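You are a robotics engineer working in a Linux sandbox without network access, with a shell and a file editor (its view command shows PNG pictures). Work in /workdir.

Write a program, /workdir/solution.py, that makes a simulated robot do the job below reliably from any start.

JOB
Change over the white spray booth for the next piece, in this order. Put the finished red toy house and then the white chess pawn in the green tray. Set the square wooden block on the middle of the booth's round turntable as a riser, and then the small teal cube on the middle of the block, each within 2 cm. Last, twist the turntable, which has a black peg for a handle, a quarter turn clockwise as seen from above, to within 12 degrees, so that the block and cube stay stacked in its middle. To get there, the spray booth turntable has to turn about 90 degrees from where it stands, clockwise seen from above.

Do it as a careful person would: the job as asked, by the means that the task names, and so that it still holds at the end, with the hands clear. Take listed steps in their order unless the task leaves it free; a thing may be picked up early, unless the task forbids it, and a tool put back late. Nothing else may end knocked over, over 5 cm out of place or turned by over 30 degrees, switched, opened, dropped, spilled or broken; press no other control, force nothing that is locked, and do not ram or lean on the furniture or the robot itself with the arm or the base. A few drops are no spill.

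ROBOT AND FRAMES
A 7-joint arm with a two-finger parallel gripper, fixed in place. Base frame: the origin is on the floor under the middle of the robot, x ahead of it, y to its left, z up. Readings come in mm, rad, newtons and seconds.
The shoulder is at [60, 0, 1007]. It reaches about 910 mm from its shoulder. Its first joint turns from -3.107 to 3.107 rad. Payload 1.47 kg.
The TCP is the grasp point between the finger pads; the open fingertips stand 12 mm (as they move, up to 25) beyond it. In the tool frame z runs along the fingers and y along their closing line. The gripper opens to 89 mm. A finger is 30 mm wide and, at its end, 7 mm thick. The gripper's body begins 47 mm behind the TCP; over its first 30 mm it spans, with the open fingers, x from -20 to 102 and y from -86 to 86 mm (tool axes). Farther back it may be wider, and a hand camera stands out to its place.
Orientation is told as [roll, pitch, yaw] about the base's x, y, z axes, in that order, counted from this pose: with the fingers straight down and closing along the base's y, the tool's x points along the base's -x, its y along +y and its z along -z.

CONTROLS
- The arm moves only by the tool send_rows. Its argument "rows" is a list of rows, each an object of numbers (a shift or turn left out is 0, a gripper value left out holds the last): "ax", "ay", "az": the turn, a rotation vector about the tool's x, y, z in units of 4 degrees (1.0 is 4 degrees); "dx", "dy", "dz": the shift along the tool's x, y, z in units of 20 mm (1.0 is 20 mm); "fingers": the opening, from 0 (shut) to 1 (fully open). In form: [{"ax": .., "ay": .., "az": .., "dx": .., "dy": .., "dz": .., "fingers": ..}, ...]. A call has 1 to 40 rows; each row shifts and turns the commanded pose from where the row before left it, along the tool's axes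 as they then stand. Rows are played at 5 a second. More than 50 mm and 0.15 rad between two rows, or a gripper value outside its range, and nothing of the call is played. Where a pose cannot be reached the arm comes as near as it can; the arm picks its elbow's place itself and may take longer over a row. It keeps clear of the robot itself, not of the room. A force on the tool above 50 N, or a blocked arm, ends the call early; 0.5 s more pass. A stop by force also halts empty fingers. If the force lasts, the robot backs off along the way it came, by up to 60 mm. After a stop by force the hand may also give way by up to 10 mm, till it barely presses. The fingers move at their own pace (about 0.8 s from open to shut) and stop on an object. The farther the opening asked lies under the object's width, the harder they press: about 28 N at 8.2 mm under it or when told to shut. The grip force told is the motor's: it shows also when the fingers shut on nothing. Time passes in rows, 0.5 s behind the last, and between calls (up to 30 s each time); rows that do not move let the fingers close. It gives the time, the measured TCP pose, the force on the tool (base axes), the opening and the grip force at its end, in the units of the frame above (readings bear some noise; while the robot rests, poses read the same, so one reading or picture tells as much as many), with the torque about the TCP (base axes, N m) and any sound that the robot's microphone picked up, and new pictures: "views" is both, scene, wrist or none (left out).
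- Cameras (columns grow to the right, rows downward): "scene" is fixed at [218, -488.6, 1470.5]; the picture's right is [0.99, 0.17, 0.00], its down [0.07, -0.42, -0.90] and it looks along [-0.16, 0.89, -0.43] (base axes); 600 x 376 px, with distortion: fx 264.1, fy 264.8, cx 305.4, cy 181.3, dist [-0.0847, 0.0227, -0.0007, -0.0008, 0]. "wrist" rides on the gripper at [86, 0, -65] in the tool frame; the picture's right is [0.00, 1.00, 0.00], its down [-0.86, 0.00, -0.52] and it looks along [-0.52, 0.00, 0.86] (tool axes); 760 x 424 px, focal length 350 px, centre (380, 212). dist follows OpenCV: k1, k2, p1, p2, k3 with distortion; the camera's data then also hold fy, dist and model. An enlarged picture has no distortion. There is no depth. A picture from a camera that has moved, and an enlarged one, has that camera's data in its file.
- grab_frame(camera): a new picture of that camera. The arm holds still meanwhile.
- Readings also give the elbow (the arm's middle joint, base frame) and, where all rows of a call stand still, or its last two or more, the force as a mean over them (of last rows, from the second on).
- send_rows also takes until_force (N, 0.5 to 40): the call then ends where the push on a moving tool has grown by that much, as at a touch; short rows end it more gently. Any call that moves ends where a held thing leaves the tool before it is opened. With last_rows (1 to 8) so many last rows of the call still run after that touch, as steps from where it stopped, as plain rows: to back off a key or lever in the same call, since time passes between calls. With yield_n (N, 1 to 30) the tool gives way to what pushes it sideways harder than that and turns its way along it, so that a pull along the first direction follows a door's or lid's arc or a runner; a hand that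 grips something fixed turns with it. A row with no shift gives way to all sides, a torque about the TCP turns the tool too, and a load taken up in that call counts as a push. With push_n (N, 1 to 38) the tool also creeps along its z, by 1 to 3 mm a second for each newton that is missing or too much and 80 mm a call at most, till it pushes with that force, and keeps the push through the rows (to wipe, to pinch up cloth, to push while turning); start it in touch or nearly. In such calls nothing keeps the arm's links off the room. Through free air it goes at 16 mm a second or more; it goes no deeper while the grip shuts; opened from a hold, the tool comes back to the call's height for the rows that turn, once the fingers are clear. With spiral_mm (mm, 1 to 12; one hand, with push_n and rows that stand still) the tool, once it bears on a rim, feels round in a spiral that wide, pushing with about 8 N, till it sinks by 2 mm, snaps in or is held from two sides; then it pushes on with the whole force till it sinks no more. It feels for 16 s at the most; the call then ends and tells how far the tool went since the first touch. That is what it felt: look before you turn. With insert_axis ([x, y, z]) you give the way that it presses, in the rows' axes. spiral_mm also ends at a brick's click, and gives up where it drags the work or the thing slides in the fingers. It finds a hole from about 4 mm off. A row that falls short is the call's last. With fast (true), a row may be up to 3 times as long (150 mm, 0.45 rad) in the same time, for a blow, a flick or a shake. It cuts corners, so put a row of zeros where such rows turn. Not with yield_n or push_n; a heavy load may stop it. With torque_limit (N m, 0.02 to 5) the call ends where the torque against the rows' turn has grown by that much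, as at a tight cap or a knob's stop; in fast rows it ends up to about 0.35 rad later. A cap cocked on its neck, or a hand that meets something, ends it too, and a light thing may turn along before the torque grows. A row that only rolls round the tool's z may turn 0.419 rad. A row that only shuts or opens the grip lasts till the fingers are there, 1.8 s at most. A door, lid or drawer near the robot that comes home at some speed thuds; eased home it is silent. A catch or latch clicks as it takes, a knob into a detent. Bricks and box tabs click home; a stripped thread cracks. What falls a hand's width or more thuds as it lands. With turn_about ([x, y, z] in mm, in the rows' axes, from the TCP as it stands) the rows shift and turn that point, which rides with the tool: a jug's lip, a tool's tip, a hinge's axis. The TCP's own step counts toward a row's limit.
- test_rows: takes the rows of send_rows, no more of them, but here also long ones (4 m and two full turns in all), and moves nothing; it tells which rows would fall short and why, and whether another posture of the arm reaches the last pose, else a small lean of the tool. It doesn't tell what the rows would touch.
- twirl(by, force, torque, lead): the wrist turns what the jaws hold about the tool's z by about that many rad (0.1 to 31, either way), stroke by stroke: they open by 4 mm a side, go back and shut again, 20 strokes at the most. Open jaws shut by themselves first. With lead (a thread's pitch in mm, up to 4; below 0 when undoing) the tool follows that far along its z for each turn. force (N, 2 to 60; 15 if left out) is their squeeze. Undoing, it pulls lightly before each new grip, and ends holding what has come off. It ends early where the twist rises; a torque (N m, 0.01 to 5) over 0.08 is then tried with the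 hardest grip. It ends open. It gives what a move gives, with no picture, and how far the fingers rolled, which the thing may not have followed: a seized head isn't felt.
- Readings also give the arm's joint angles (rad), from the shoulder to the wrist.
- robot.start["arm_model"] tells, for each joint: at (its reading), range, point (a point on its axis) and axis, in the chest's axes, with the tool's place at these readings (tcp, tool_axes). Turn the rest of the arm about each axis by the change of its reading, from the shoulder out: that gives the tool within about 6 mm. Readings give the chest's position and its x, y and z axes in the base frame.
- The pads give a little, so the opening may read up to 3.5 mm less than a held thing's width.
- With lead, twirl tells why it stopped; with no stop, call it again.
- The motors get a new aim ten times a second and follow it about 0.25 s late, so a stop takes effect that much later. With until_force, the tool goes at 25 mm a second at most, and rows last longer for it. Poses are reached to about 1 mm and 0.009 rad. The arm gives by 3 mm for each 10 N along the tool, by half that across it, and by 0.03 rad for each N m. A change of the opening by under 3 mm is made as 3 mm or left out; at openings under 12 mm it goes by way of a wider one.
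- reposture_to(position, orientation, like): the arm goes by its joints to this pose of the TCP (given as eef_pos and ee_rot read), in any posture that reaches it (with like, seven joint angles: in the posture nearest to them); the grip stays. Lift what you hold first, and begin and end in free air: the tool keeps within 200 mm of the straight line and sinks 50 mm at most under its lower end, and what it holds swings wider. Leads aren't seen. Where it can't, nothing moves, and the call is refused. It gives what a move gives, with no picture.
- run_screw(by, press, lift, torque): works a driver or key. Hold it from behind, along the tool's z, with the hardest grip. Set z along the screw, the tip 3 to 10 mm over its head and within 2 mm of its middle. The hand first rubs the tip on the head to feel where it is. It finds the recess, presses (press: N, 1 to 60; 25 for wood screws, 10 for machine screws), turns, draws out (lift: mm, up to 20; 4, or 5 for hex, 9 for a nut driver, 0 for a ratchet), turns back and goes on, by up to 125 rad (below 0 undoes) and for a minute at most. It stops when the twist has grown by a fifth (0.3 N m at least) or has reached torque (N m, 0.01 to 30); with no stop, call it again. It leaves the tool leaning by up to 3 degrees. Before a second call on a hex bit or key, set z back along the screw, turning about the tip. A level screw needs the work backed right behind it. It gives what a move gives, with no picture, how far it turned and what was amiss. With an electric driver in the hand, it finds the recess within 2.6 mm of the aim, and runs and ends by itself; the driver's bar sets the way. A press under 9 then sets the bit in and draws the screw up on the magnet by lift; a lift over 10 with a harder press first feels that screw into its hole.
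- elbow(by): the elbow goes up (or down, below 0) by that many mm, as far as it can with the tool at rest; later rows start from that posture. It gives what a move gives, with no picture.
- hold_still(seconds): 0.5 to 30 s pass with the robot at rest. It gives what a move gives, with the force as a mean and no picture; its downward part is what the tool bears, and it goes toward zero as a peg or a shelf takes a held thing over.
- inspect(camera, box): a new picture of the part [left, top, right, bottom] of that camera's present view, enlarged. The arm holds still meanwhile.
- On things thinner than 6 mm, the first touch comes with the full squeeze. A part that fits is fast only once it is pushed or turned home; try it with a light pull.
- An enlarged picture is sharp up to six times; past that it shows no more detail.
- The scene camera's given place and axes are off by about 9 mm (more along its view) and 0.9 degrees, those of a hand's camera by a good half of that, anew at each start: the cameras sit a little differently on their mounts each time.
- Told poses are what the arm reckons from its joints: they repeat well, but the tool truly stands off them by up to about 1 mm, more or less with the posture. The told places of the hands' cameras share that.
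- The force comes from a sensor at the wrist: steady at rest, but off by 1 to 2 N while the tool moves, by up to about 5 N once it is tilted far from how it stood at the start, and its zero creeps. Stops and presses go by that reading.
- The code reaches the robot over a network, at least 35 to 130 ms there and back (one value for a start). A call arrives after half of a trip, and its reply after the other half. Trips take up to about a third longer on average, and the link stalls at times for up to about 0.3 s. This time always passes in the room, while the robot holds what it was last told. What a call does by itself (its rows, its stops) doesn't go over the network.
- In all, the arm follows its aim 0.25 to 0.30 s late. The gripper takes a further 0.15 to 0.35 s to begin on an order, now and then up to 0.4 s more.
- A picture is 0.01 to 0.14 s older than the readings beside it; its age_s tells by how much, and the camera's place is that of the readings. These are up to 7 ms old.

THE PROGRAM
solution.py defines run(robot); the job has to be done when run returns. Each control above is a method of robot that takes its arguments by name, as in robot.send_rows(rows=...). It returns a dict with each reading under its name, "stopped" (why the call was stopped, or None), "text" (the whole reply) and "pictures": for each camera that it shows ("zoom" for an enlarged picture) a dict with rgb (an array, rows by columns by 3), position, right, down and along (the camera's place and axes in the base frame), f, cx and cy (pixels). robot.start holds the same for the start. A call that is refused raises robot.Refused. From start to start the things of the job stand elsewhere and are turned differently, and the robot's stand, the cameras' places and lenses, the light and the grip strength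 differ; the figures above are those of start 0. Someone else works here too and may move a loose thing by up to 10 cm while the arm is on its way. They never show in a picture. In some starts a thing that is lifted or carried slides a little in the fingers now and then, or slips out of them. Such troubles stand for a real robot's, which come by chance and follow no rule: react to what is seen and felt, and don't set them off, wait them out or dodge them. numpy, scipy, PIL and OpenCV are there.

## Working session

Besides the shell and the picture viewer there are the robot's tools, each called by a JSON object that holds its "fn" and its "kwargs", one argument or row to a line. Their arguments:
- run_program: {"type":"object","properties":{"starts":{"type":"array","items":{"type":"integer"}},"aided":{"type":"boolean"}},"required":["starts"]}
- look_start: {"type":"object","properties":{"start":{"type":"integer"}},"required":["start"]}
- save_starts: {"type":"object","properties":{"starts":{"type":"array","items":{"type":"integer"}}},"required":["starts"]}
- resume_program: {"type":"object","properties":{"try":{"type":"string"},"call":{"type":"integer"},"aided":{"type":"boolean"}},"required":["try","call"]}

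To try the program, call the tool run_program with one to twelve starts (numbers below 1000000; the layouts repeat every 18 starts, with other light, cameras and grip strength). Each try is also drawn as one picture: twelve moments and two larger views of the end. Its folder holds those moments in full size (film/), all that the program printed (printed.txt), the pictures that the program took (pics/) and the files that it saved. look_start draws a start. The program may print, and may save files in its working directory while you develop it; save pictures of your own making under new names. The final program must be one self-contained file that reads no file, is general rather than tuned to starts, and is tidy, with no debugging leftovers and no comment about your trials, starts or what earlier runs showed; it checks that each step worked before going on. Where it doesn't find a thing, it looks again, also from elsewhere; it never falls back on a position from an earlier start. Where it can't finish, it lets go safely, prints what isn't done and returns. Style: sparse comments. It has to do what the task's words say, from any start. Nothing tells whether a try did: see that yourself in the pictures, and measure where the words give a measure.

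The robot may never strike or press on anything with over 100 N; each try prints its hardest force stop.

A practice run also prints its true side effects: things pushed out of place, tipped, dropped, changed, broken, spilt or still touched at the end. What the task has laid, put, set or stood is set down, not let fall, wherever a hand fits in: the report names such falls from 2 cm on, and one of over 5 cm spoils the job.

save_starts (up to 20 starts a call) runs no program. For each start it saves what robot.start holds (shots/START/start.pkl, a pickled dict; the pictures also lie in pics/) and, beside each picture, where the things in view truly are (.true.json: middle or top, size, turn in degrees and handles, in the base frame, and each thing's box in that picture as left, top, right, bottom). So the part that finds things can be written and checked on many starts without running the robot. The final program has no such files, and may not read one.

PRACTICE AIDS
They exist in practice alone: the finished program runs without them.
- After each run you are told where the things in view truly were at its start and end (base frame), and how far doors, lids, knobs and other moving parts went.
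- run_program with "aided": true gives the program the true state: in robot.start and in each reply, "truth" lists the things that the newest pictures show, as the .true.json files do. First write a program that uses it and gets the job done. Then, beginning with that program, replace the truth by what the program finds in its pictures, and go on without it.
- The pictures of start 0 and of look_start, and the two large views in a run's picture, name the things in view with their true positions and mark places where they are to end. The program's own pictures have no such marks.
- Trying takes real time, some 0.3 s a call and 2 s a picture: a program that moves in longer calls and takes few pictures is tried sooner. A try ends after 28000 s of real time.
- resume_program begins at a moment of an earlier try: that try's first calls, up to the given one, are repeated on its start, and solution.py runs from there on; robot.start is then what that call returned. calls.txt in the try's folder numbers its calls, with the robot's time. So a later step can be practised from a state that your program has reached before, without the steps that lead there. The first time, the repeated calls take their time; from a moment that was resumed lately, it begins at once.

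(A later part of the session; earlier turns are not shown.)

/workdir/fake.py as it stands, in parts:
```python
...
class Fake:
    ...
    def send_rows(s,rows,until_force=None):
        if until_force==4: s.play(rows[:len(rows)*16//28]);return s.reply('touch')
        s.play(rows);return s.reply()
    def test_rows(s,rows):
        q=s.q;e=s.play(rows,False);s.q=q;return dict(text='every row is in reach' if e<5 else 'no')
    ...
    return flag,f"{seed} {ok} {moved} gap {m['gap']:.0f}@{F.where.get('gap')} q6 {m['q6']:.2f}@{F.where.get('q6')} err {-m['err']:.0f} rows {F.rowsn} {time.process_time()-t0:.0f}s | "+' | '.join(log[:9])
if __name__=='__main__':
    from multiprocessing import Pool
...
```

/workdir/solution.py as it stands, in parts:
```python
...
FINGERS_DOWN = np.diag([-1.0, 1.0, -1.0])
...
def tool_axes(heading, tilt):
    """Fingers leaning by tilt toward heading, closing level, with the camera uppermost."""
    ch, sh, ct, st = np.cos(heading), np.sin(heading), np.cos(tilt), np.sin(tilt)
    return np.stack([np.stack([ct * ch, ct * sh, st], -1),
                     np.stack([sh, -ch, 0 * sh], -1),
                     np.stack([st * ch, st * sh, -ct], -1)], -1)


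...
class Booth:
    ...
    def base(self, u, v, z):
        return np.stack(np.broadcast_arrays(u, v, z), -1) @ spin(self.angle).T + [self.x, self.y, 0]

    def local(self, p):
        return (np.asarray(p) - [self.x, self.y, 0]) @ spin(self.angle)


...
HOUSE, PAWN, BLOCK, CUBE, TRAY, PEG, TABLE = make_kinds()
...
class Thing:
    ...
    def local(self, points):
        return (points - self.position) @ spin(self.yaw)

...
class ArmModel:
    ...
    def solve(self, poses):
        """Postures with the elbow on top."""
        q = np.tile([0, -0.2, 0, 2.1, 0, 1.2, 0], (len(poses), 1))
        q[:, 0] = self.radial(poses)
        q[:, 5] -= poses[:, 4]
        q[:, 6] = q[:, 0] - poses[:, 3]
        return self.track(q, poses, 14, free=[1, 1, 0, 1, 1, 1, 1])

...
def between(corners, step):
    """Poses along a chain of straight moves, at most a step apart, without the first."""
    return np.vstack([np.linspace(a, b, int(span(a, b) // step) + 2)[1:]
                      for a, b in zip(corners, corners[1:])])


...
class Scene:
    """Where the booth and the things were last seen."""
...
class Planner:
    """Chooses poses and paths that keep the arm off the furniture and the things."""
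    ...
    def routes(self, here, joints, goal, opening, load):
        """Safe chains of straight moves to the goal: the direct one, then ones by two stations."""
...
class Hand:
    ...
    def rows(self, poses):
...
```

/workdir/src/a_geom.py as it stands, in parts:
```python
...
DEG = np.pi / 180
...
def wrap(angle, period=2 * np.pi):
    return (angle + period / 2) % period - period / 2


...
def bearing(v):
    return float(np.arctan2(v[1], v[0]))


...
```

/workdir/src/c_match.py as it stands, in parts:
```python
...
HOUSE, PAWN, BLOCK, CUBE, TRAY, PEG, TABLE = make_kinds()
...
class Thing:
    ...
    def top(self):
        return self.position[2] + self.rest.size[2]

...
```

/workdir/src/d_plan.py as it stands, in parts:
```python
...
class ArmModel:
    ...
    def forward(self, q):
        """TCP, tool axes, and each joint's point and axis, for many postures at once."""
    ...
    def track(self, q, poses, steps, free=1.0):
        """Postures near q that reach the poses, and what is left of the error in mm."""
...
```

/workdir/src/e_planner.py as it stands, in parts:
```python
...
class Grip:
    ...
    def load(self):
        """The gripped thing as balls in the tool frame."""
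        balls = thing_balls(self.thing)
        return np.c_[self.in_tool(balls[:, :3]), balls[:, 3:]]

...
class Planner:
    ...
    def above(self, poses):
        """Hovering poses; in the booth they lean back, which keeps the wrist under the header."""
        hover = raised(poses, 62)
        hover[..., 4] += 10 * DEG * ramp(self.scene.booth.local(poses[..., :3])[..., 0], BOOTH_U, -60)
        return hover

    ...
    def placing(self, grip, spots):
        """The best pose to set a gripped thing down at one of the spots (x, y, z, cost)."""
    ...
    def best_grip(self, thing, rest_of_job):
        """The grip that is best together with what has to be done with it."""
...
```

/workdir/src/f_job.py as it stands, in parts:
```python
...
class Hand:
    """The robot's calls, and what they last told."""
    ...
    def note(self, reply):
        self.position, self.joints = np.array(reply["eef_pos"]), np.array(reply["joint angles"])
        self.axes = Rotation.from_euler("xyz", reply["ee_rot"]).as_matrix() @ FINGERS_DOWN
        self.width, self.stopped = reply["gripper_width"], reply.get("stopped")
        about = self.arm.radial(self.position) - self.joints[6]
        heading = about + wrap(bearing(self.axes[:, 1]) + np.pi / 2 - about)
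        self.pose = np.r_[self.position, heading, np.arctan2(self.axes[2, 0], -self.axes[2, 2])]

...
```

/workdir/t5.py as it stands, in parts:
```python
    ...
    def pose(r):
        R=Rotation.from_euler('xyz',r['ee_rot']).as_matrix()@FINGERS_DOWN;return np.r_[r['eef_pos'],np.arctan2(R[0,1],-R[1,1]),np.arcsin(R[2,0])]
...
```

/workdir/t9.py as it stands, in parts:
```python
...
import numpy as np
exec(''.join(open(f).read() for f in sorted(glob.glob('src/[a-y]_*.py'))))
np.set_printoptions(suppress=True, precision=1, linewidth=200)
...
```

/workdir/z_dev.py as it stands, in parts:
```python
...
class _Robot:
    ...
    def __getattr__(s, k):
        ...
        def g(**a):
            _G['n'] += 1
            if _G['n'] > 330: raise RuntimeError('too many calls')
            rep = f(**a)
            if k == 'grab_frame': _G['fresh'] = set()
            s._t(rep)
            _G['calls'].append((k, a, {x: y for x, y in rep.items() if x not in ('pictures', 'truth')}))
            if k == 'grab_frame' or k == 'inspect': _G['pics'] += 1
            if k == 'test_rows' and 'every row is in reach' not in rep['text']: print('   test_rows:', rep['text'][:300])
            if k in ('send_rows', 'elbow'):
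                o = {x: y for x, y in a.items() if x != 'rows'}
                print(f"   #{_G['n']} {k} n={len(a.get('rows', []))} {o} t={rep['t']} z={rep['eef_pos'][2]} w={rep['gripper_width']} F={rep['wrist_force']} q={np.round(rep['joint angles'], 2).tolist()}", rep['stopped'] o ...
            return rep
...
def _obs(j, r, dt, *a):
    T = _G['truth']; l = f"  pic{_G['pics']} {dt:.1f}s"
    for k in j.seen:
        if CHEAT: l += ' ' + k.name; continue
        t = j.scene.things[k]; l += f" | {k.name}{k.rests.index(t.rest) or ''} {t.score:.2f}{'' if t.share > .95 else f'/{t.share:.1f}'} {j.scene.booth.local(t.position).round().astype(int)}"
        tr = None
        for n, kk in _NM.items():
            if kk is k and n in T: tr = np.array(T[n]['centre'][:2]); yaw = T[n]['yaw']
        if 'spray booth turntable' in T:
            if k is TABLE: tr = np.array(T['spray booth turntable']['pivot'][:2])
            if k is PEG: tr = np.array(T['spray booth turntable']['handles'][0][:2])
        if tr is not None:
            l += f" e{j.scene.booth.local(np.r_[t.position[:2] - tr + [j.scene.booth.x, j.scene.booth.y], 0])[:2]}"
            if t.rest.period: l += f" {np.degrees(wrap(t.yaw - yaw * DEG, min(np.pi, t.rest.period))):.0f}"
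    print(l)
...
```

```bash
cd /workdir && grep -B8 -A8 "SETBACK" runs/019_start9/log.txt | cut -c1-240; echo; grep -B10 -A10 "SETBACK" runs/019_start12/log.txt | cut -c1-240
```

```text
   #128 elbow n=0 {'by': 71.27503441661202} t=251.5 z=1026.4 w=88.8 F=[-0.8, 3.0, -1.3] q=[2.0, 0.22, -1.45, 2.08, -0.45, 0.48, 1.0] 
   #130 send_rows n=4 {} t=253.1 z=1047.2 w=88.8 F=[-0.7, 3.6, -1.5] q=[2.8, 0.5, -2.14, 2.4, -0.4, 0.37, 1.07] 
  pic22 0.6s | block 0.90 [  4   0 930] e[1.5 1.9] 1 | peg 0.99 [-89   2 930] e[1.1 0.8] | cube 0.99 [  4  -1 960] e[1.7 1.3] -2
FIND tray
  go [-143.  408. 1019.] h-10 t50
   #133 elbow n=0 {'by': 25.80021746496618} t=256.1 z=1047.0 w=88.8 F=[-1.0, 3.6, -1.4] q=[2.94, 0.4, -2.27, 2.37, -0.63, 0.42, 1.24] 
   test_rows: would fall short: row 4, 5, 6, 7, 8, 9, 10, 11, 12, 13, 14 (row 4: the arm would meet the robot's body; short by 36.0 mm and 0.105 rad; another posture of the arm reaches the last pose)
   test_rows: would fall short: row 2, 3, 4, 5, 6, 7 (row 2: the arm would meet the robot's body; short by 10.0 mm and 0.035 rad; another posture of the arm reaches the last pose)
!! SETBACK go the way was not free
  go [-165.  412. 1019.] h-10 t40
   #136 elbow n=0 {'by': 13.936463830978255} t=258.1 z=1047.0 w=88.8 F=[-1.1, 3.6, -1.4] q=[2.94, 0.4, -2.27, 2.37, -0.63, 0.42, 1.24] 
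!! SETBACK go the way was not free
  go [-147.  381. 1039.] h5 t30
   #137 elbow n=0 {'by': 14.097448792717614} t=259.8 z=1047.0 w=88.8 F=[-1.0, 3.6, -1.4] q=[2.94, 0.4, -2.27, 2.37, -0.63, 0.42, 1.24] 
   #139 send_rows n=26 {} t=266.5 z=1039.9 w=88.8 F=[-1.0, 1.0, -0.7] q=[2.12, -0.09, -0.86, 2.08, -0.4, 0.65, 0.62] 
  pic23 0.6s | tray 0.99/0.7 [-45 391 900] e[0.2 1.3] 0 | pawn 1.00 [-81 373 903] e[0.6 1.1] | house 0.92 [-13 413 903] e[0.2 1.6] -1
FIND peg
  go [-194.   65. 1047.] h-31 t40
   #143 send_rows n=17 {} t=272.8 z=1048.4 w=88.8 F=[-1.2, 2.8, -1.1] q=[1.63, -0.59, -0.83, 2.38, -1.14, 0.83, 1.17] 
  pic24 0.9s | block 0.90 [  4   0 930] e[1.5 1.9] 1 | peg 1.00 [-89   2 930] e[0.5 0.8]

   #43 send_rows n=14 {'until_force': 7} t=98.1 z=946.8 w=45.9 F=[-0.3, -0.3, 0.5] q=[0.12, -0.52, -0.4, 2.74, 0.16, 0.42, -0.67] 
   #44 send_rows n=1 {} t=99.8 z=946.9 w=0.0 F=[-0.2, -0.3, 0.5] q=[0.12, -0.52, -0.4, 2.74, 0.16, 0.42, -0.67] 
   #45 send_rows n=1 {} t=101.2 z=946.9 w=45.5 F=[-0.3, -0.3, 0.5] q=[0.12, -0.52, -0.4, 2.74, 0.16, 0.42, -0.67] 
   #46 send_rows n=7 {} t=103.2 z=1009.2 w=45.5 F=[-0.3, 0.0, 0.1] q=[0.06, -0.61, -0.33, 2.63, 0.11, 0.64, -0.59] 
   #47 send_rows n=1 {} t=104.8 z=1009.1 w=88.8 F=[-0.3, -0.1, 0.2] q=[0.06, -0.61, -0.33, 2.63, 0.11, 0.64, -0.59] 
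  pic9 1.7s
FIND pawn
  go [-264. -221. 1068.] h4 t10
   #51 send_rows n=4 {} t=109.2 z=1068.7 w=88.8 F=[0.1, 0.0, -0.5] q=[-0.04, -0.43, -0.14, 2.21, -0.02, 1.19, -0.25] 
  pic10 1.8s | pawn 0.82 [-270 -127  900] e[-2.2 -0.3]
!! SETBACK pick the pawn was missed
PICK pawn
  grip [-276. -127.  947.] h-0 t25 w20 o46 cost 0.00 0.4s
  go [-276. -127. 1009.] h-0 t25
   #55 send_rows n=5 {} t=114.2 z=1008.8 w=88.8 F=[-0.2, 0.2, 0.3] q=[0.0, -0.68, 0.06, 2.66, 0.02, 0.73, 0.04] 
  pic11 1.2s | cube 0.79 [-251   53  900] e[-0.9 -2.6] -2 | pawn 0.99 [-269 -127  900] e[-1.2 -0.1]
   #58 send_rows n=1 {} t=118.0 z=1008.8 w=46.5 F=[-0.2, 0.1, 0.3] q=[0.0, -0.68, 0.06, 2.66, 0.02, 0.72, 0.04] 
   #59 send_rows n=14 {'until_force': 7} t=121.4 z=946.4 w=46.5 F=[-0.3, 0.0, 0.1] q=[-0.0, -0.58, 0.08, 2.79, 0.02, 0.5, 0.06] 
   #60 send_rows n=1 {} t=123.4 z=946.3 w=19.5 F=[-0.4, 0.1, 0.2] q=[-0.0, -0.58, 0.08, 2.79, 0.02, 0.5, 0.06] 
   #61 send_rows n=7 {} t=125.4 z=1008.2 w=19.5 F=[-0.4, 0.2, 0.2] q=[0.0, -0.67, 0.06, 2.66, 0.03, 0.71, 0.05] 
PLACE pawn
```

```bash
cd /workdir && sed 's/ q=\[.*\]//' runs/019_start11/log.txt | cut -c1-240 | sed -n 1,110p
```

```text
  go [-155.  -29. 1094.] h11 t40
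   #2 send_rows n=24 {} t=5.9 z=1093.6 w=88.8 F=[0.1, 0.8, 0.3] 
  pic1 3.1s | pawn 0.81 [-201    0  900] e[-1.9 -1.3] | peg 0.99 [ -3 -89 930] e[-3.3 -0.2] | house 0.95 [ 23  -3 930] e[-4.5 -2.2] 0
  go [-361.   82. 1094.] h34 t40
   #6 send_rows n=10 {} t=13.0 z=1094.1 w=88.8 F=[0.4, 0.5, 0.0] 
  pic2 3.5s | pawn 0.97 [-200    2  900] e[-1.8 -2.4] | cube 0.96 [-249  115  900] e[-2.7 -2.5] -0 | block 0.98 [-250  189  900] e[-2.7 -3.4] 0
  go [-287.  312. 1094.] h29 t40
   #10 send_rows n=9 {} t=20.2 z=1093.5 w=88.8 F=[-0.1, 0.8, 0.0] 
  pic3 4.2s | block 0.98 [-249  191  900] e[-2.8 -3.4] 0
  go [-379. -120. 1094.] h-19 t40
   #14 send_rows n=17 {} t=29.8 z=1095.0 w=88.8 F=[0.0, 1.5, 0.9] 
  pic4 1.5s | pawn 0.93 [-202   -3  900] e[-3.  -1.6] | cube 0.95 [-252  108  900] e[-2.7 -2.6] -6
  go [-330.   89. 1094.] h-42 t50
   #18 send_rows n=9 {} t=35.5 z=1093.5 w=88.8 F=[-0.1, 1.8, 1.6] 
  pic5 1.7s | pawn 0.96 [-198   -2  900] e[-2.2 -0.2] | cube 0.98 [-250  109  900] e[-2.3 -0.3] 1
  go [-136.  177. 1119.] h-8 t60
   #22 send_rows n=10 {} t=41.2 z=1119.6 w=88.8 F=[-0.1, 1.6, 1.4] 
  pic6 1.3s | peg 0.97 [  2 -88 930] e[-3.8  2.7] | house 0.95 [ 27  -1 930] e[-4.2  0.8] -2
  go [ -57.  -81. 1030.] h-30 t60
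   #26 send_rows n=11 {} t=46.6 z=1029.1 w=88.8 F=[-0.2, 1.3, 1.7] 
  pic7 1.0s | peg 0.96 [  5 -91 930] e[-0.8 -0.3] | house 0.95 [ 27  -1 930] e[-4.2  0.8] -2
  go [-275. -224. 1094.] h-70 t50
   #30 send_rows n=12 {} t=52.0 z=1094.9 w=88.8 F=[0.3, 0.8, 2.3] 
  pic8 1.4s
  go [-172.  415. 1068.] h-5 t60
   #34 send_rows n=25 {} t=60.3 z=1065.5 w=88.8 F=[0.3, 1.4, 1.4] 
  pic9 3.1s
  go [-120. -109. 1068.] h42 t60
   #37 elbow n=0 {'by': 14.424831124013963} t=65.9 z=1065.2 w=88.8 F=[0.1, 1.4, 1.3] 
   #39 send_rows n=24 {} t=71.6 z=1067.9 w=88.8 F=[0.4, 1.0, 0.0] 
  pic10 1.0s | cube 0.89 [-245  108  900] e[ 0.7 -2.3] 4 | house 0.77 [ 28  -5 930] e[-3.7 -3.6] 4 | peg 0.97 [  3 -92 930] e[-2.4 -1.3] | block 0.98 [-251  181  900] e[-2.7 -3.5] 0
  go [-251.   37. 1094.] h81 t50
   #43 send_rows n=9 {} t=76.5 z=1094.5 w=88.8 F=[0.6, -0.1, -1.0] 
  pic11 1.6s | pawn 1.00 [-195   -5  900] e[-0.1 -2.7] | cube 0.94 [-246  107  900] e[-0.1 -2.7] -0 | block 0.97 [-249  181  900] e[ 0.1 -3.5] 0
  go [-189.  232. 1068.] h76 t60
   #46 elbow n=0 {'by': 11.541366089751591} t=80.7 z=1094.7 w=88.8 F=[0.8, 0.2, -0.8] 
   #48 send_rows n=8 {} t=83.0 z=1068.4 w=88.8 F=[1.1, 0.3, -0.4] 
  pic12 4.6s | tray 0.83 [-187  405  900] e[ 2.2 -4.4] 0
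SURVEY Booth(x=np.float64(427.4468379811199), y=np.float64(569.0280500301727), angle=0.782856036933791) 44.854346882643924 goal -177.99993534137064 shifts 4 [-2.5 -2.1  3. ]
PICK house
  grip [ 20.  -6. 962.] h8 t35 w32 o58 cost 0.32 0.2s
  go [  20.   -6. 1024.] h8 t45
   #52 send_rows n=15 {} t=92.9 z=1025.4 w=88.8 F=[0.1, 0.8, 1.0] 
  pic13 1.1s | house 0.97 [ 31  -3 930] e[-0.5 -0.9] 0
   #55 elbow n=0 {'by': 11.532159661151809} t=96.2 z=1024.0 w=88.8 F=[0.2, 0.9, 0.8] 
   #56 send_rows n=1 {} t=97.5 z=1024.0 w=58.1 F=[0.2, 1.1, 0.6] 
   #57 send_rows n=19 {'until_force': 7} t=101.9 z=962.4 w=58.1 F=[0.0, 0.9, 0.3] 
   #58 send_rows n=1 {} t=103.3 z=962.4 w=32.0 F=[-0.2, 0.7, 0.4] 
   #59 send_rows n=8 {} t=105.5 z=1023.7 w=0.0 F=[-0.1, 1.0, 0.7] stopped in row 8: the held thing left the tool; the commanded pose is now the measured one
   #60 send_rows n=1 {} t=107.3 z=1024.0 w=88.8 F=[0.1, 1.0, 0.4] 
!! SETBACK pick the house slipped out
PICK house
FIND house
  go [ -92.    5. 1054.] h-3 t40
   #62 send_rows n=9 {} t=109.9 z=1053.2 w=88.8 F=[0.1, 0.7, 0.3] 
  pic14 2.1s | peg 0.98 [  3 -90 930] e[-2.4  0.5] | house 0.89 [ 44  19 930] e[-2.6 -1.5] 1
  grip [ 37.  20. 962.] h-3 t35 w32 o58 cost 0.44 0.1s
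  go [  37.   20. 1024.] h-3 t45
   #66 send_rows n=7 {} t=115.5 z=1025.0 w=88.8 F=[0.2, 1.2, 1.1] 
  pic15 2.0s | house 0.99 [ 47  20 930] e[-0.  -0.9] -0
   #69 elbow n=0 {'by': 14.968072060434224} t=119.7 z=1024.8 w=88.8 F=[0.0, 1.0, 1.1] 
   #70 send_rows n=1 {} t=121.1 z=1025.2 w=58.1 F=[-0.1, 1.2, 1.1] 
   #71 send_rows n=19 {'until_force': 7} t=125.5 z=961.3 w=58.1 F=[-0.4, 0.8, 0.6] 
   #72 send_rows n=1 {} t=126.9 z=961.4 w=32.0 F=[-0.2, 0.9, 0.5] 
   #73 send_rows n=8 {} t=129.1 z=1023.5 w=32.0 F=[0.2, 1.5, 0.5] 
PLACE house
  go [-155.  389.  997.] h35 t35
   #75 send_rows n=34 {} t=134.0 z=1010.6 w=0.0 F=[0.2, 0.8, 0.2] stopped in row 19: the held thing left the tool; the commanded pose is now the measured one
   #76 send_rows n=1 {} t=135.8 z=1010.9 w=88.4 F=[-0.1, 1.1, 0.4] 
!! SETBACK go the house slipped out
PICK house
FIND house
  go [-257.  204. 1023.] h5 t50
   #78 send_rows n=5 {} t=137.5 z=1022.5 w=88.4 F=[0.2, 1.3, 0.6] 
  pic16 2.1s | house3 0.92 [-76 228 906] e[ 0.2 -1.1] -1 | block 0.99 [-250  184  900] e[-0.7 -0.6] 0 | pawn 1.00 [-195   -5  900] e[-0.1 -2.7] | tray 0.92/0.6 [-192  406  900] e[-3.7 -3.2] -0
  grip [-71. 219. 937.] h115 t45 w40 o66 cost 1.55 0.3s
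  go [-71. 219. 999.] h115 t54
   #82 send_rows n=19 {} t=145.7 z=997.8 w=88.4 F=[0.5, -0.2, -1.4] 
  pic17 1.8s | house3 0.88 [-77 229 906] e[-0.9 -0.1] 0 | block 0.99 [-250  184  900] e[-0.7 -0.6] 0
   #85 send_rows n=1 {} t=149.9 z=998.3 w=65.7 F=[0.9, -0.1, -0.8] 
   #86 send_rows n=18 {'until_force': 7} t=154.1 z=936.6 w=65.7 F=[0.9, -0.4, -0.8] 
   #87 send_rows n=1 {} t=156.1 z=939.1 w=39.9 F=[0.7, -0.2, 2.3] 
   #88 send_rows n=8 {} t=158.4 z=998.5 w=39.9 F=[0.9, -0.4, -1.1] 
PLACE house
  go [-232.  408.  996.] h83 t45
   #90 send_rows n=28 {} t=165.0 z=995.4 w=39.9 F=[0.8, 0.0, -1.0] 
  pic18 2.6s | tray 0.92/0.6 [-192  406  900] e[-3.7 -3.2] -0
   #93 send_rows n=12 {'until_force': 5} t=171.6 z=950.0 w=39.9 F=[0.4, 0.2, -0.9] 
   #94 send_rows n=24 {'until_force': 4} t=176.4 z=931.0 w=39.9 F=[0.4, 0.3, 0.0] stopped in row 21: the force on the tool changed by as much as was asked; the commanded pose now lies on the row's line, as far along as the tool got
   #95 send_rows n=1 {} t=177.6 z=930.8 w=54.1 F=[0.4, 0.1, -0.6] 
   #96 send_rows n=7 {} t=179.6 z=993.4 w=54.1 F=[0.5, 0.1, -0.9] 
   #97 send_rows n=1 {} t=180.8 z=993.0 w=88.8 F=[0.4, 0.2, -0.9] 
  pic19 3.9s | house3 0.85 [-230  418  903] e[ 0.1 -0.6] 0 | tray 0.92/0.6 [-192  406  900] e[-3.7 -3.2] -0
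PICK pawn
  grip [-200.  -10.  946.] h45 t30 w20 o46 cost 0.03 0.3s
  go [-200.  -10. 1008.] h45 t30
   #101 send_rows n=18 {} t=190.5 z=1007.5 w=88.8 F=[0.3, 0.7, -0.3] 
  pic20 0.6s | pawn 1.00 [-196   -4  900] e[-0.8 -1.6] | cube 0.84 [-245  107  900] e[ 1.1 -2.4] 3 | block 0.99 [-250  184  900] e[-0.7 -0.6] 0
   #104 send_rows n=1 {} t=193.6 z=1007.7 w=46.5 F=[0.3, 0.6, -0.3] 
   #105 send_rows n=14 {'until_force': 7} t=197.0 z=946.7 w=46.5 F=[0.2, 0.4, -0.2] 
   #106 send_rows n=1 {} t=198.4 z=946.3 w=19.5 F=[0.2, 0.5, -0.3] 
   #107 send_rows n=7 {} t=200.4 z=1008.2 w=19.5 F=[0.3, 0.4, -0.5] 
PLACE pawn
  go [-160.  390. 1011.] h35 t30
   #109 send_rows n=26 {} t=206.6 z=1011.1 w=19.5 F=[-0.1, 0.7, -0.6] 
  pic21 3.0s | tray 0.67/0.6 [-191  406  900] e[-1.8 -3.1] -1
   #112 send_rows n=12 {'until_force': 5} t=213.6 z=964.7 w=19.5 F=[0.1, 0.8, -0.1] 
   #113 send_rows n=24 {'until_force': 4} t=217.7 z=950.3 w=19.5 F=[0.1, 0.6, 0.8] stopped in row 18: the force on the tool changed by as much as was asked; the commanded pose now lies on the row's line, as far along as the tool got
   #114 send_rows n=1 {} t=218.9 z=950.2 w=34.0 F=[0.0, 0.7, -0.2] 
   #115 send_rows n=7 {} t=220.9 z=1013.0 w=34.0 F=[0.0, 0.8, -0.2] 
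```

```bash
cd /workdir && grep -B14 "#43 " runs/019_start12/log.txt | cut -c1-200 | sed 's/ q=\[.*\]//'; cat > jumps.py <<'EOF'
import pickle, sys, glob
import numpy as np
exec(''.join(open(f).read() for f in sorted(glob.glob('src/[a-y]_*.py'))))
f = lambda q: np.round(q,2).tolist()
def poses_of(h, rows):
    p, ax, out = h.position.copy(), h.axes.copy(), []
    hd = h.pose[3]
    for r in rows:
        p = p + ax @ (20*np.array([r.get(k,0) for k in ('dx','dy','dz')]))
        ax = ax @ Rotation.from_rotvec(4*DEG*np.array([r.get(k,0) for k in ('ax','ay','az')])).as_matrix()
        hd = hd + wrap(bearing(ax[:,1])+np.pi/2-hd)
        out.append(np.r_[p, hd, np.arctan2(ax[2,0], -ax[2,2])])
    return np.array(out)
def replay(d):
    calls = pickle.load(open(d+'/calls.pkl','rb'))
    h = Hand.__new__(Hand); h.arm = ArmModel(calls[0][2]); h.grip=None; h.note(calls[0][2]); t = 0
    for n,(k,a,rep) in enumerate(calls):
        if k=='send_rows' and 'dx' in a['rows'][0]:
            P = poses_of(h, a['rows']); q = h.joints[None]; Q=[h.joints]
            for p in P: q = h.arm.track(q, p[None], 3)[0]; Q.append(q[0])
            yield n, h, a, rep, P, np.array(Q), rep['t']-t
        if 'eef_pos' in rep: h.note(rep); t = rep['t']
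if __name__=='__main__':
  thr = float(sys.argv[2])
  for d in sorted(glob.glob('runs/'+sys.argv[1])):
    print(d)
    for n,h,a,rep,P,Q,dt in replay(d):
        off = np.array(rep['joint angles'])-Q[-1]
        if rep['stopped'] and 'blocked' not in rep['stopped']: continue
        if np.abs(off).max()>thr:
            ez = h.arm.forward(np.array([Q[0],Q[-1],rep['joint angles']]))[2][:,3,2]
            print(' ',n,len(P), f'{dt:.1f}s', f(Q[0]),'->',f(Q[-1]),'got',f(rep['joint angles']),'minq6 %.2f'%Q[:,5].min(), ez.round().tolist(), (rep['stopped'] or '')[:40])
EOF
python3 jumps.py '019*' 0.4
```

```text
  pic6 2.8s | tray 0.75/0.6 [-197  383  900] e[-0.6 -2.3] 0
   #30 send_rows n=12 {'until_force': 5} t=69.2 z=951.0 w=32.0 F=[-0.3, -0.1, 0.5] 
   #31 send_rows n=24 {'until_force': 4} t=73.4 z=935.9 w=32.0 F=[-0.6, -0.3, 1.1] stopped in row 18: the force on the tool changed by as much as was ask
   #32 send_rows n=1 {} t=75.0 z=935.9 w=45.9 F=[-0.4, -0.1, 0.4] 
   #33 send_rows n=7 {} t=77.0 z=998.2 w=45.9 F=[-0.4, 0.0, 0.6] 
   #34 send_rows n=1 {} t=78.5 z=998.4 w=88.8 F=[-0.2, 0.2, 0.5] 
  pic7 3.7s | house 0.99 [-181  348  903] e[-0.2 -0.2] -0 | tray 0.67/0.6 [-197  384  900] e[-0.8 -1.2] 1
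PICK pawn
  grip [-258. -222.  946.] h15 t30 w20 o46 cost 0.02 0.4s
  go [-258. -222. 1008.] h15 t30
   #38 send_rows n=23 {} t=89.3 z=1008.1 w=88.8 F=[-0.3, 0.0, 0.3] 
  pic8 1.3s | pawn 1.00 [-252 -221  900] e[-0.7 -0.4]
   #41 elbow n=0 {'by': 84.7322010649475} t=93.3 z=1007.4 w=88.8 F=[0.0, 0.0, 0.4] 
   #42 send_rows n=1 {} t=94.7 z=1007.5 w=45.9 F=[-0.2, 0.2, 0.5] 
   #43 send_rows n=14 {'until_force': 7} t=98.1 z=946.8 w=45.9 F=[-0.3, -0.3, 0.5] 
runs/019_start11
  18 9 4.7s [0.94, -1.21, 0.13, 2.75, -0.27, 1.0, 0.63] -> [0.42, -0.72, 1.09, 2.17, -0.25, 1.18, 1.47] got [1.13, -0.29, 0.63, 2.12, -0.71, 1.42, 1.84] minq6 0.98 [1159.0, 1243.0, 1300.0] 
runs/019_start12
  27 32 7.8s [0.64, 0.39, -0.52, 1.75, 0.83, 0.36, -0.78] -> [1.68, 0.55, -0.94, 1.7, 0.12, 0.6, 0.59] got [1.17, 0.38, -0.31, 1.69, -0.41, 0.63, 0.93] minq6 0.14 [1261.0, 1241.0, 1261.0] 
runs/019_start5
  86 15 6.4s [0.54, 0.2, 0.51, 1.96, 0.97, 0.43, -1.39] -> [0.43, -1.09, 1.28, 2.63, 0.85, 0.43, 0.3] got [0.71, -0.67, 0.91, 2.67, -0.39, 0.3, 1.2] minq6 0.39 [1285.0, 1157.0, 1257.0] 
runs/019_start9
  139 26 6.7s [2.94, 0.4, -2.27, 2.37, -0.63, 0.42, 1.24] -> [2.75, -0.37, -1.37, 2.04, -0.82, 0.83, 0.89] got [2.12, -0.09, -0.86, 2.08, -0.4, 0.65, 0.62] minq6 0.42 [1290.0, 1284.0, 1302.0] 
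```

```bash
cd /workdir && cat src/[a-y]_*.py > solution.py && cat >> solution.py <<'EOF'

import pickle
def run(robot):
    st0 = pickle.load(open('/workdir/shots/5/start.pkl','rb'))
    class R: pass
    r = R(); r.start = st0
    hand = Hand(r); hand.robot = robot
    rep = robot.hold_still(seconds=0.5); hand.note(rep)
    booth = Booth(361,573,np.pi/4)
    sc = Scene(booth); sc.doubt = 0
    for k,p,y in ((BLOCK,[361,573,930],0),(CUBE,[108,450,900],-42*DEG),(PEG,[424,509,930],0),(TABLE,[361,573,920],0),(TRAY,[-21,755,900],-97*DEG)):
        sc.things[k] = Thing(k,k.rests[0],np.array(p,float),y)
    pl = Planner(hand.arm, sc)
    p0 = hand.pose.copy(); q0 = hand.joints.copy(); rep0 = rep
    goal = np.r_[booth.base(-277,89,993), np.radians(48), np.radians(50)]
    f = lambda q: np.round(q,2).tolist()
    out = []
    for seed in range(6):
        pl.random = np.random.default_rng(seed)
        c = next(pl.routes(hand.pose, hand.joints, goal, 88.7, None))
        P = between(c, 28); q = hand.joints[None]; Q=[]
        for p in P: q = hand.arm.track(q, p[None], 3)[0]; Q.append(q[0])
        Q = np.array(Q)
        print('route', seed, len(c), len(P), robot.test_rows(rows=hand.rows(P))['text'][:200])
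        t = robot.hold_still(seconds=0.5)['t']
        rep = robot.send_rows(rows=hand.rows(P)); hand.note(rep)
        print('  %.1fs'%(rep['t']-t), 'pred', f(Q[-1]), 'minq6 %.2f'%Q[:,5].min(), 'got', f(hand.joints), (hand.stopped or '')[:50])
        out.append((P,Q,hand.joints,hand.stopped))
        try:
            hand.note(robot.reposture_to(position=rep0['eef_pos'], orientation=rep0['ee_rot'], like=q0.tolist()))
            print('    repost', f(hand.joints-q0), hand.stopped)
        except robot.Refused as e: print('refused', e); break
    pickle.dump(out, open('out.pkl','wb'))
EOF
```

```text
(no output)
```

{"fn": "resume_program", "kwargs": {
  "try": "016_start5",
  "call": 70,
  "aided": true
}}

```text
start 5: the program ran to its end; ended at 203 s after 25 calls; force stops 0; side effects: none; picture: runs/020_start5/film.png
truly, at the start (base frame, mm): toy house middle [285.0, 581.0, 952.0], turned -165.0 degrees; green tray middle [-21.0, 754.0, 917.0], turned -98.0 degrees; chess pawn middle [201.0, 472.0, 925.0], turned 128.0 degrees; wooden block middle [56.0, 572.0, 915.0], turned 134.0 degrees; spray booth turntable top top [361.0, 573.0, 930.0], turned -45.0 degrees; test cube middle [108.0, 450.0, 912.0], turned -42.0 degrees; spray booth turntable middle [362.0, 572.0, 923.0], turned to 0.0 degrees (shut 0.0, open 360.0); spray booth fan switch middle [391.0, 292.0, 1327.0], turned to -0.0 degrees (shut 0.0, open 50.0); primer sprayer trigger middle [473.0, 234.0, 1066.0], turned to -0.0 degrees (shut 0.0, open 20.0); primer sprayer middle [494.0, 213.0, 1006.0], turned -45.0 degrees
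truly, at the end (base frame, mm): green tray middle [-21.0, 755.0, 917.0], turned -97.0 degrees; wooden block middle [359.0, 574.0, 945.0], turned 93.0 degrees; spray booth turntable top top [361.0, 573.0, 930.0], turned -45.0 degrees; test cube middle [108.0, 450.0, 912.0], turned -42.0 degrees; spray booth turntable middle [362.0, 572.0, 923.0], turned to -0.0 degrees (shut 0.0, open 360.0); primer sprayer trigger middle [473.0, 234.0, 1066.0], turned to -0.0 degrees (shut 0.0, open 20.0); primed drawer middle [168.0, 591.0, 719.0], slid to 0.0 (shut 0.0, open 380.0); primer sprayer middle [494.0, 213.0, 1006.0], turned -45.0 degrees; spray booth fan switch middle [391.0, 292.0, 1327.0], turned to -0.0 degrees (shut 0.0, open 50.0)
truly, parts that move: spray booth turntable turns from 0 (shut) to 360 (open) degrees: 0 at the start, 0 to 0 on the way, -0 at the end; spray booth fan switch turns from 0 (shut) to 50 (open) degrees: -0 at the start, -0 to -0 on the way, -0 at the end; primer sprayer trigger turns from 0 (shut) to 20 (open) degrees: -0 at the start, -0 to -0 on the way, -0 at the end; primed drawer slides from 0 (shut) to 380 (open) mm: 0 at the start, 0 to 0 on the way, 0 at the end
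route 0 4 15 every row is in reach
  5.6s pred [0.35, -1.32, 1.3, 2.6, 1.17, 0.62, 0.05] minq6 0.30 got [0.7, -0.7, 0.92, 2.7, -0.29, 0.26, 1.09] 
    repost [-0.01, 0.01, 0.01, 0.0, -0.03, -0.0, 0.02] None
route 1 4 14 every row is in reach
  5.2s pred [0.35, -1.31, 1.3, 2.6, 1.16, 0.61, 0.06] minq6 0.33 got [0.7, -0.7, 0.92, 2.7, -0.28, 0.26, 1.08] 
    repost [-0.01, 0.01, 0.01, 0.0, -0.02, 0.0, 0.01] None
route 2 4 14 every row is in reach
  5.1s pred [0.36, -1.3, 1.3, 2.61, 1.15, 0.6, 0.06] minq6 0.30 got [0.7, -0.7, 0.92, 2.7, -0.3, 0.26, 1.1] 
    repost [-0.03, 0.02, 0.03, 0.01, -0.03, -0.01, 0.02] None
route 3 4 15 every row is in reach
  5.3s pred [0.35, -1.33, 1.3, 2.6, 1.18, 0.63, 0.05] minq6 0.29 got [0.7, -0.69, 0.91, 2.7, -0.3, 0.27, 1.11] 
    repost [-0.02, 0.01, 0.02, 0.0, -0.02, -0.01, 0.01] None
route 4 4 13 every row is in reach
  5.0s pred [0.36, -1.3, 1.3, 2.61, 1.15, 0.6, 0.06] minq6 0.32 got [0.71, -0.68, 0.9, 2.7, -0.32, 0.27, 1.12] 
    repost [-0.01, 0.01, 0.01, 0.0, -0.01, -0.0, 0.01] None
route 5 4 14 every row is in reach
  5.2s pred [0.36, -1.27, 1.3, 2.61, 1.13, 0.58, 0.08] minq6 0.30 got [0.71, -0.7, 0.91, 2.7, -0.29, 0.26, 1.09] 
    repost [-0.0, 0.0, 0.0, -0.0, -0.02, 0.0, 0.01] None
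```

```bash
cd /workdir && cat src/[a-y]_*.py > solution.py && cat >> solution.py <<'EOF'

import pickle
def run(robot):
    print(robot.start['text'][:900])
    st0 = pickle.load(open('/workdir/shots/5/start.pkl','rb'))
    class R: pass
    r = R(); r.start = st0
    hand = Hand(r); hand.robot = robot
    hand.note(robot.start)
    print(Booth(361,573,np.pi/4).local(hand.position), np.degrees(hand.pose[3:]))
    for i in range(3):
        rep = robot.hold_still(seconds=1); print(rep['joint angles'], rep['wrist_force'])
    robot.grab_frame(camera='scene')
EOF
grep -n "" runs/016_start5/calls.txt | sed -n 70,73p; ls -la runs/016_start5 runs/016_start5/pics | head -20
```

```text
70:70 141.9 s grab_frame
71:71 143.3 s test_rows
72:72 145.6 s send_rows
73:73 146.4 s send_rows
runs/016_start5:
total 1724
drwxr-xr-x  4 agent agent    4096 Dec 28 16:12 .
drwxr-xr-x 30 agent agent    4096 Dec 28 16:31 ..
-rw-r--r--  1 agent agent    3013 Jan  1  1970 calls.txt
-rw-r--r--  1 agent agent   82263 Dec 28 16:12 data.pkl
drwxr-xr-x  2 agent agent    4096 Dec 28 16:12 film
-rw-r--r--  1 agent agent 1565996 Jan  1  1970 film.png
-rw-r--r--  1 agent agent   13170 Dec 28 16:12 log.txt
drwxr-xr-x  2 agent agent    4096 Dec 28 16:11 pics
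-rw-r--r--  1 agent agent      50 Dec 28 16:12 printed.txt
-rw-r--r--  1 agent agent   66898 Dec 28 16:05 solution.py

runs/016_start5/pics:
total 11440
drwxr-xr-x 2 agent agent   4096 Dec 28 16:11 .
drwxr-xr-x 4 agent agent   4096 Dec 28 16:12 ..
-rw-r--r-- 1 agent agent    276 Jan  1  1970 000_scene.json
-rw-r--r-- 1 agent agent 365922 Jan  1  1970 000_scene.png
-rw-r--r-- 1 agent agent    194 Jan  1  1970 000_wrist.json
```

{"fn": "resume_program", "kwargs": {
  "try": "016_start5",
  "call": 72,
  "aided": true
}}

```text
start 5: the program ran to its end; ended at 150 s after 4 calls; force stops 0; side effects: none; picture: runs/021_start5/film.png
truly, at the start (base frame, mm): toy house middle [285.0, 581.0, 952.0], turned -165.0 degrees; green tray middle [-21.0, 754.0, 917.0], turned -98.0 degrees; chess pawn middle [201.0, 472.0, 925.0], turned 128.0 degrees; wooden block middle [56.0, 572.0, 915.0], turned 134.0 degrees; spray booth turntable top top [361.0, 573.0, 930.0], turned -45.0 degrees; test cube middle [108.0, 450.0, 912.0], turned -42.0 degrees; spray booth turntable middle [362.0, 572.0, 923.0], turned to 0.0 degrees (shut 0.0, open 360.0); spray booth fan switch middle [391.0, 292.0, 1327.0], turned to -0.0 degrees (shut 0.0, open 50.0); primer sprayer trigger middle [473.0, 234.0, 1066.0], turned to -0.0 degrees (shut 0.0, open 20.0); primer sprayer middle [494.0, 213.0, 1006.0], turned -45.0 degrees
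truly, at the end (base frame, mm): toy house middle [-25.0, 716.0, 926.0], turned 167.0 degrees; green tray middle [-21.0, 755.0, 917.0], turned -97.0 degrees; chess pawn middle [-16.0, 793.0, 929.0], turned 76.0 degrees; wooden block middle [359.0, 574.0, 945.0], turned 93.0 degrees; spray booth turntable top top [361.0, 573.0, 930.0], turned -45.0 degrees; spray booth turntable middle [362.0, 572.0, 923.0], turned to -0.0 degrees (shut 0.0, open 360.0); primer sprayer trigger middle [473.0, 234.0, 1066.0], turned to -0.0 degrees (shut 0.0, open 20.0); primed drawer middle [168.0, 591.0, 719.0], slid to 0.0 (shut 0.0, open 380.0); primer sprayer middle [494.0, 213.0, 1006.0], turned -45.0 degrees; spray booth fan switch middle [391.0, 292.0, 1327.0], turned to -0.0 degrees (shut 0.0, open 50.0)
truly, parts that move: spray booth turntable turns from 0 (shut) to 360 (open) degrees: 0 at the start, 0 to 0 on the way, -0 at the end; spray booth fan switch turns from 0 (shut) to 50 (open) degrees: -0 at the start, -0 to -0 on the way, -0 at the end; primer sprayer trigger turns from 0 (shut) to 20 (open) degrees: -0 at the start, -0 to -0 on the way, -0 at the end; primed drawer slides from 0 (shut) to 380 (open) mm: 0 at the start, 0 to 0 on the way, 0 at the end
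t: 145.6
eef_pos: [357.8, 567.7, 1021.2]
ee_rot: [-0.007, 0.873, -1.531]
wrist_force: [0.0, 0.2, 0.1]
wrist_torque: [-0.03, -0.04, 0.01]
gripper_width: 88.7
gripper_force: 0.1
joint angles: [-0.26, 0.874, 1.464, 1.972, -0.822, 0.37, -0.138]
elbow: [294.1, -8.0, 1191.0]
joints allow a turn about the tool's z of: [4.363, -3.142]
the forearm leant on something, up to 23 N
chest position: [-0.0, 0.1, 1007.0]
chest axes: [[1.0, 0.0, 0.0], [0.0, 1.0, 0.0], [0.0, 0.0, 1.0]]
stops so far: 1
stopped in row 1: the arm was blocked; the commanded pose is now the measured one
[  -6.01040764   -1.48492424 1021.2       ] [92.58748788 50.01990665]
[-0.258, 0.873, 1.464, 1.974, -0.82, 0.368, -0.14] [0.1, 0.2, 0.2]
[-0.258, 0.873, 1.464, 1.974, -0.82, 0.368, -0.14] [-0.1, 0.3, 0.1]
[-0.258, 0.873, 1.464, 1.974, -0.82, 0.368, -0.14] [0.0, 0.2, 0.2]
```

```bash
cd /workdir && cat > t10.py <<'EOF'
import pickle, sys, glob
import numpy as np
exec(''.join(open(f).read() for f in sorted(glob.glob('src/[a-y]_*.py'))))
f = lambda q: np.round(q,2).tolist()
D = pickle.load(open('runs/016_start5/data.pkl','rb'))
d = D[12]; d12 = D[11]
K = {k.name:k for k in (HOUSE, PAWN, BLOCK, CUBE, TRAY, PEG, TABLE)}
st0 = pickle.load(open('/workdir/shots/5/start.pkl','rb')); arm = ArmModel(st0)
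sc = Scene(Booth(*d['booth'])); sc.doubt=0.0
for n,r,p,y in d['things']: sc.things[K[n]] = Thing(K[n],K[n].rests[r],p,y)
pl = Planner(arm, sc)
spots = np.r_[sc.things[BLOCK].position[:2], sc.things[BLOCK].top(), 0][None]
g = pl.best_grip(sc.things[CUBE], lambda grip: pl.placing(grip, spots)[0])
goal = pl.above(g.pose); print(sc.booth.local(goal[:3]), np.degrees(goal[3:]-[sc.booth.angle,0]))
q0 = np.array([0.03, 0.34, 1.08, 1.99, 0.63, 0.31, -1.18]); here = d12['pose']
q0 = arm.track(q0[None], here[None], 3)[0][0]
def sv(q):
    tcp, tool, points, axes = arm.forward(q)
    J = np.concatenate([np.cross(axes, tcp[:, None] - points)/1000, axes], 2)
    return np.linalg.svd(J)[1][:,-1]
R=[]
for m in range(13):
    pl.random = np.random.default_rng(0); pl.random.standard_normal((4*m,4,70,5))
    c = next(pl.routes(here, q0, goal, 88.7, None))
    P = between(c, 28); q = q0[None]; Q=[]
    for p in P: q = arm.track(q, p[None], 3)[0]; Q.append(q[0])
    Q=np.array(Q); R.append(c)
    print(m, len(P), f(Q[-1]), 'sv', sv(Q).min().round(3), 'q6', Q[:,5].min().round(2), 'step', np.abs(np.diff(Q,axis=0)).max().round(2))
pickle.dump(R, open('routes.pkl','wb'))
EOF
OMP_NUM_THREADS=1 python3 t10.py
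```

```text
[-277.33917834   88.7785623   992.98870111] [ 3.44646177 50.        ]
0 14 [0.35, -1.32, 1.3, 2.59, 1.17, 0.62, 0.06] sv 0.046 q6 0.32 step 0.29
1 14 [0.35, -1.3, 1.3, 2.6, 1.16, 0.61, 0.06] sv 0.052 q6 0.33 step 0.23
2 14 [0.35, -1.3, 1.3, 2.6, 1.15, 0.6, 0.07] sv 0.05 q6 0.3 step 0.2
3 14 [0.35, -1.31, 1.3, 2.6, 1.16, 0.61, 0.06] sv 0.049 q6 0.3 step 0.21
4 14 [0.35, -1.3, 1.3, 2.6, 1.15, 0.61, 0.07] sv 0.045 q6 0.31 step 0.27
5 14 [0.35, -1.3, 1.3, 2.6, 1.16, 0.61, 0.06] sv 0.046 q6 0.31 step 0.2
6 14 [0.35, -1.32, 1.3, 2.59, 1.17, 0.62, 0.06] sv 0.046 q6 0.32 step 0.2
7 14 [0.35, -1.31, 1.3, 2.6, 1.16, 0.61, 0.06] sv 0.05 q6 0.32 step 0.25
8 14 [0.35, -1.31, 1.3, 2.6, 1.16, 0.61, 0.06] sv 0.052 q6 0.32 step 0.22
9 14 [0.35, -1.3, 1.3, 2.6, 1.15, 0.6, 0.07] sv 0.052 q6 0.31 step 0.19
10 14 [0.34, -1.34, 1.3, 2.59, 1.19, 0.64, 0.05] sv 0.044 q6 0.32 step 0.2
11 13 [0.35, -1.31, 1.3, 2.6, 1.16, 0.61, 0.06] sv 0.048 q6 0.31 step 0.26
12 14 [0.34, -1.33, 1.3, 2.59, 1.18, 0.63, 0.05] sv 0.047 q6 0.32 step 0.27
```

```bash
cd /workdir && python3 - <<'EOF'
import pickle, numpy as np
for s in range(18):
    st = pickle.load(open(f'shots/{s}/start.pkl','rb')); print(s, st['eef_pos'], st['ee_rot'], st['joint angles'])
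EOF
cat src/[a-y]_*.py > solution.py && cat >> solution.py <<'EOF'

def run(robot):
    hand = Hand(robot); f = lambda q: np.round(q,2).tolist()
    def hop(pose, q=None):
        if q is None: q = hand.arm.solve(pose[None])[0][0]
        rot = Rotation.from_matrix(tool_axes(*pose[3:]) @ FINGERS_DOWN).as_euler('xyz')
        t = robot.hold_still(seconds=0.5)['t']; qa = hand.joints
        try: rep = robot.reposture_to(position=pose[:3].tolist(), orientation=rot.tolist(), like=q.tolist())
        except robot.Refused as e: print('REF', e); return
        hand.note(rep)
        print('%.1fs'%(rep['t']-t), 'dq', f(q-qa), 'err', f(hand.joints-q), f(hand.pose-pose), [l for l in rep['text'].splitlines() if l.split(':')[0] not in ('t','eef_pos','ee_rot','wrist_force','wrist_torque','gripper_width','gripper_force','joint angles','elbow','chest position','chest axes','joints allow a turn about the tool\'s z of')])
    hop(np.array([350,-100,1159,0.0,0.5]))
    for p in ([350,-110,1159,0.0,0.5],[350,-160,1159,0.0,0.5],[350,-260,1159,0.0,0.5],[200,-400,1159,-1,0.5],[0,-600,1059,-1.5,0.9],[-200,-550,1059,-2.5,0.9],[-200,-550,1059,-1.5,0.9],[-100,-330,1009,-1.5,0.5],[-100,-250,1009,-1.5,0.5], [-100,-330,1009,-1.5,0.9]):
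        hop(np.array(p,float))
EOF
```

```text
0 [384.4, -41.1, 1159.2] [0.0, 0.0, 0.0] [-1.415, -0.775, 0.717, 1.881, 0.501, 1.859, 2.438]
1 [214.4, -327.5, 1212.9] [0.0, 0.0, 0.002] [-1.129, -0.272, 0.0, 1.604, 0.0, 1.81, 2.011]
2 [341.2, 178.0, 1160.5] [0.0, 0.0, 0.0] [1.058, -0.471, -0.339, 1.899, -0.154, 1.689, -2.407]
3 [30.3, 318.6, 1253.0] [0.0, -0.002, 0.0] [1.649, -0.332, 0.01, 1.524, 0.002, 1.95, -1.482]
4 [296.8, 120.5, 1223.5] [0.002, 0.0, 0.0] [1.107, -0.609, -0.332, 1.777, -0.201, 1.939, -2.386]
5 [260.6, 350.4, 1185.3] [0.0, 0.0, 0.0] [1.042, -0.176, 0.009, 1.597, 0.002, 1.719, -2.093]
6 [381.2, -89.2, 1238.9] [0.0, 0.0, 0.002] [-1.761, -0.663, 0.771, 1.517, 0.511, 2.077, 2.299]
7 [328.9, 162.0, 1166.7] [0.0, 0.0, 0.001] [1.087, -0.536, -0.351, 1.918, -0.178, 1.728, -2.389]
8 [389.5, 249.2, 1211.6] [0.002, 0.0, 0.002] [0.628, -0.105, 0.016, 1.442, 0.003, 1.803, -2.498]
9 [336.9, 253.1, 1170.9] [0.002, -0.002, -0.002] [0.747, -0.288, -0.005, 1.749, -0.002, 1.679, -2.398]
10 [291.4, 234.5, 1181.3] [0.002, 0.0, -0.002] [0.812, -0.422, -0.014, 1.829, -0.005, 1.733, -2.342]
11 [-47.1, 417.2, 1186.5] [-0.002, 0.0, 0.0] [1.798, -0.08, 0.023, 1.494, 0.002, 1.73, -1.321]
12 [376.1, -199.3, 1189.9] [0.0, 0.002, 0.002] [-0.667, -0.271, 0.082, 1.672, 0.023, 1.74, 2.555]
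13 [304.4, 246.2, 1238.5] [0.0, 0.0, 0.0] [0.813, -0.276, -0.017, 1.524, -0.005, 1.894, -2.347]
14 [240.8, 368.8, 1209.0] [-0.001, 0.0, -0.002] [1.1, -0.117, 0.014, 1.463, 0.002, 1.796, -2.026]
15 [418.2, 86.3, 1181.7] [0.0, 0.0, 0.0] [1.672, -0.661, -0.86, 1.686, -0.511, 1.883, -2.384]
16 [390.5, -10.8, 1207.1] [0.0, 0.0, 0.002] [1.326, -0.695, -0.733, 1.679, -0.482, 1.97, -2.621]
17 [-4.5, 356.5, 1226.7] [0.0, 0.0, 0.0] [1.74, -0.25, 0.009, 1.539, 0.002, 1.852, -1.395]
```

{"fn": "run_program", "kwargs": {
  "starts": [0],
  "aided": true
}}

```text
start 0: the program ran to its end; ended at 32 s after 22 calls; force stops 0; side effects: none; picture: runs/022_start0/film.png
truly, at the start (base frame, mm): toy house middle [619.0, 312.0, 952.0], turned -70.0 degrees; green tray middle [227.0, 513.0, 917.0], turned -42.0 degrees; chess pawn middle [396.0, 202.0, 925.0], turned 64.0 degrees; wooden block middle [218.0, 296.0, 915.0], turned -174.0 degrees; spray booth turntable top top [573.0, 290.0, 930.0], turned -45.0 degrees; test cube middle [276.0, 185.0, 912.0], turned 125.0 degrees; spray booth turntable middle [574.0, 289.0, 923.0], turned to -0.0 degrees (shut 0.0, open 360.0); spray booth fan switch middle [603.0, 9.0, 1327.0], turned to -0.0 degrees (shut 0.0, open 50.0); primer sprayer trigger middle [689.0, -53.0, 1066.0], turned to -0.0 degrees (shut 0.0, open 20.0); primer sprayer middle [710.0, -74.0, 1006.0], turned -45.0 degrees
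truly, at the end (base frame, mm): toy house middle [619.0, 312.0, 952.0], turned -70.0 degrees; green tray middle [227.0, 513.0, 917.0], turned -42.0 degrees; chess pawn middle [396.0, 202.0, 925.0], turned 64.0 degrees; wooden block middle [218.0, 296.0, 915.0], turned -174.0 degrees; spray booth turntable top top [573.0, 290.0, 930.0], turned -45.0 degrees; test cube middle [276.0, 185.0, 912.0], turned 125.0 degrees; spray booth turntable middle [574.0, 289.0, 923.0], turned to -0.0 degrees (shut 0.0, open 360.0)
truly, parts that move: spray booth turntable turns from 0 (shut) to 360 (open) degrees: -0 at the start, -0 to -0 on the way, -0 at the end; spray booth fan switch turns from 0 (shut) to 50 (open) degrees: -0 at the start, -0 to -0 on the way, -0 at the end; primer sprayer trigger turns from 0 (shut) to 20 (open) degrees: -0 at the start, -0 to -0 on the way, -0 at the end
REF it found no way there; nothing moved
REF it found no way there; nothing moved
REF it found no way there; nothing moved
4.6s dq [0.46, 0.24, -0.72, 0.25, -0.08, -0.58, -3.46] err [0.04, 0.0, -0.03, 0.0, -0.02, -0.01, 0.02] [0.2, 0.3, 0.2, -0.0, -0.0] []
1.6s dq [-0.39, 0.0, 0.03, 0.04, -0.23, -0.23, 0.65] err [-0.0, 0.0, 0.0, -0.0, -0.0, 0.0, 0.0] [-0.8, -0.2, 0.0, -0.0, -0.0] []
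1.8s dq [-0.31, 0.51, 0.0, 0.01, 0.66, -0.91, -0.54] err [0.1, -0.0, -0.09, 0.0, -0.0, -0.0, 0.0] [-0.3, 0.1, 0.1, -0.0, 0.0] []
3.4s dq [-0.42, 0.04, 0.09, -0.13, -1.89, 0.37, 2.28] err [0.28, 0.0, -0.29, 0.0, 0.0, -0.01, -0.0] [-0.2, 0.1, 0.1, -0.0, 0.0] []
3.9s dq [-0.44, 0.0, 0.29, -0.01, 2.15, 0.04, -2.8] err [0.31, 0.0, -0.31, -0.0, 0.01, 0.01, -0.0] [0.1, 0.3, 0.0, -0.0, 0.0] []
1.7s dq [-0.37, -0.71, 0.31, 0.62, -0.67, 0.27, 0.51] err [0.05, -0.01, -0.04, 0.01, -0.04, -0.02, 0.03] [0.4, 0.2, 0.1, -0.0, 0.0] []
1.2s dq [-0.29, -0.27, 0.04, 0.11, 0.07, 0.25, -0.21] err [0.07, -0.01, -0.06, 0.01, -0.06, -0.03, 0.05] [-0.1, 0.4, -0.1, -0.0, 0.0] []
1.5s dq [0.1, 0.15, 0.06, 0.08, 0.68, -0.38, -0.45] err [0.07, -0.0, -0.06, 0.0, -0.05, -0.04, 0.04] [0.4, -0.2, 0.2, 0.0, -0.0] []
```

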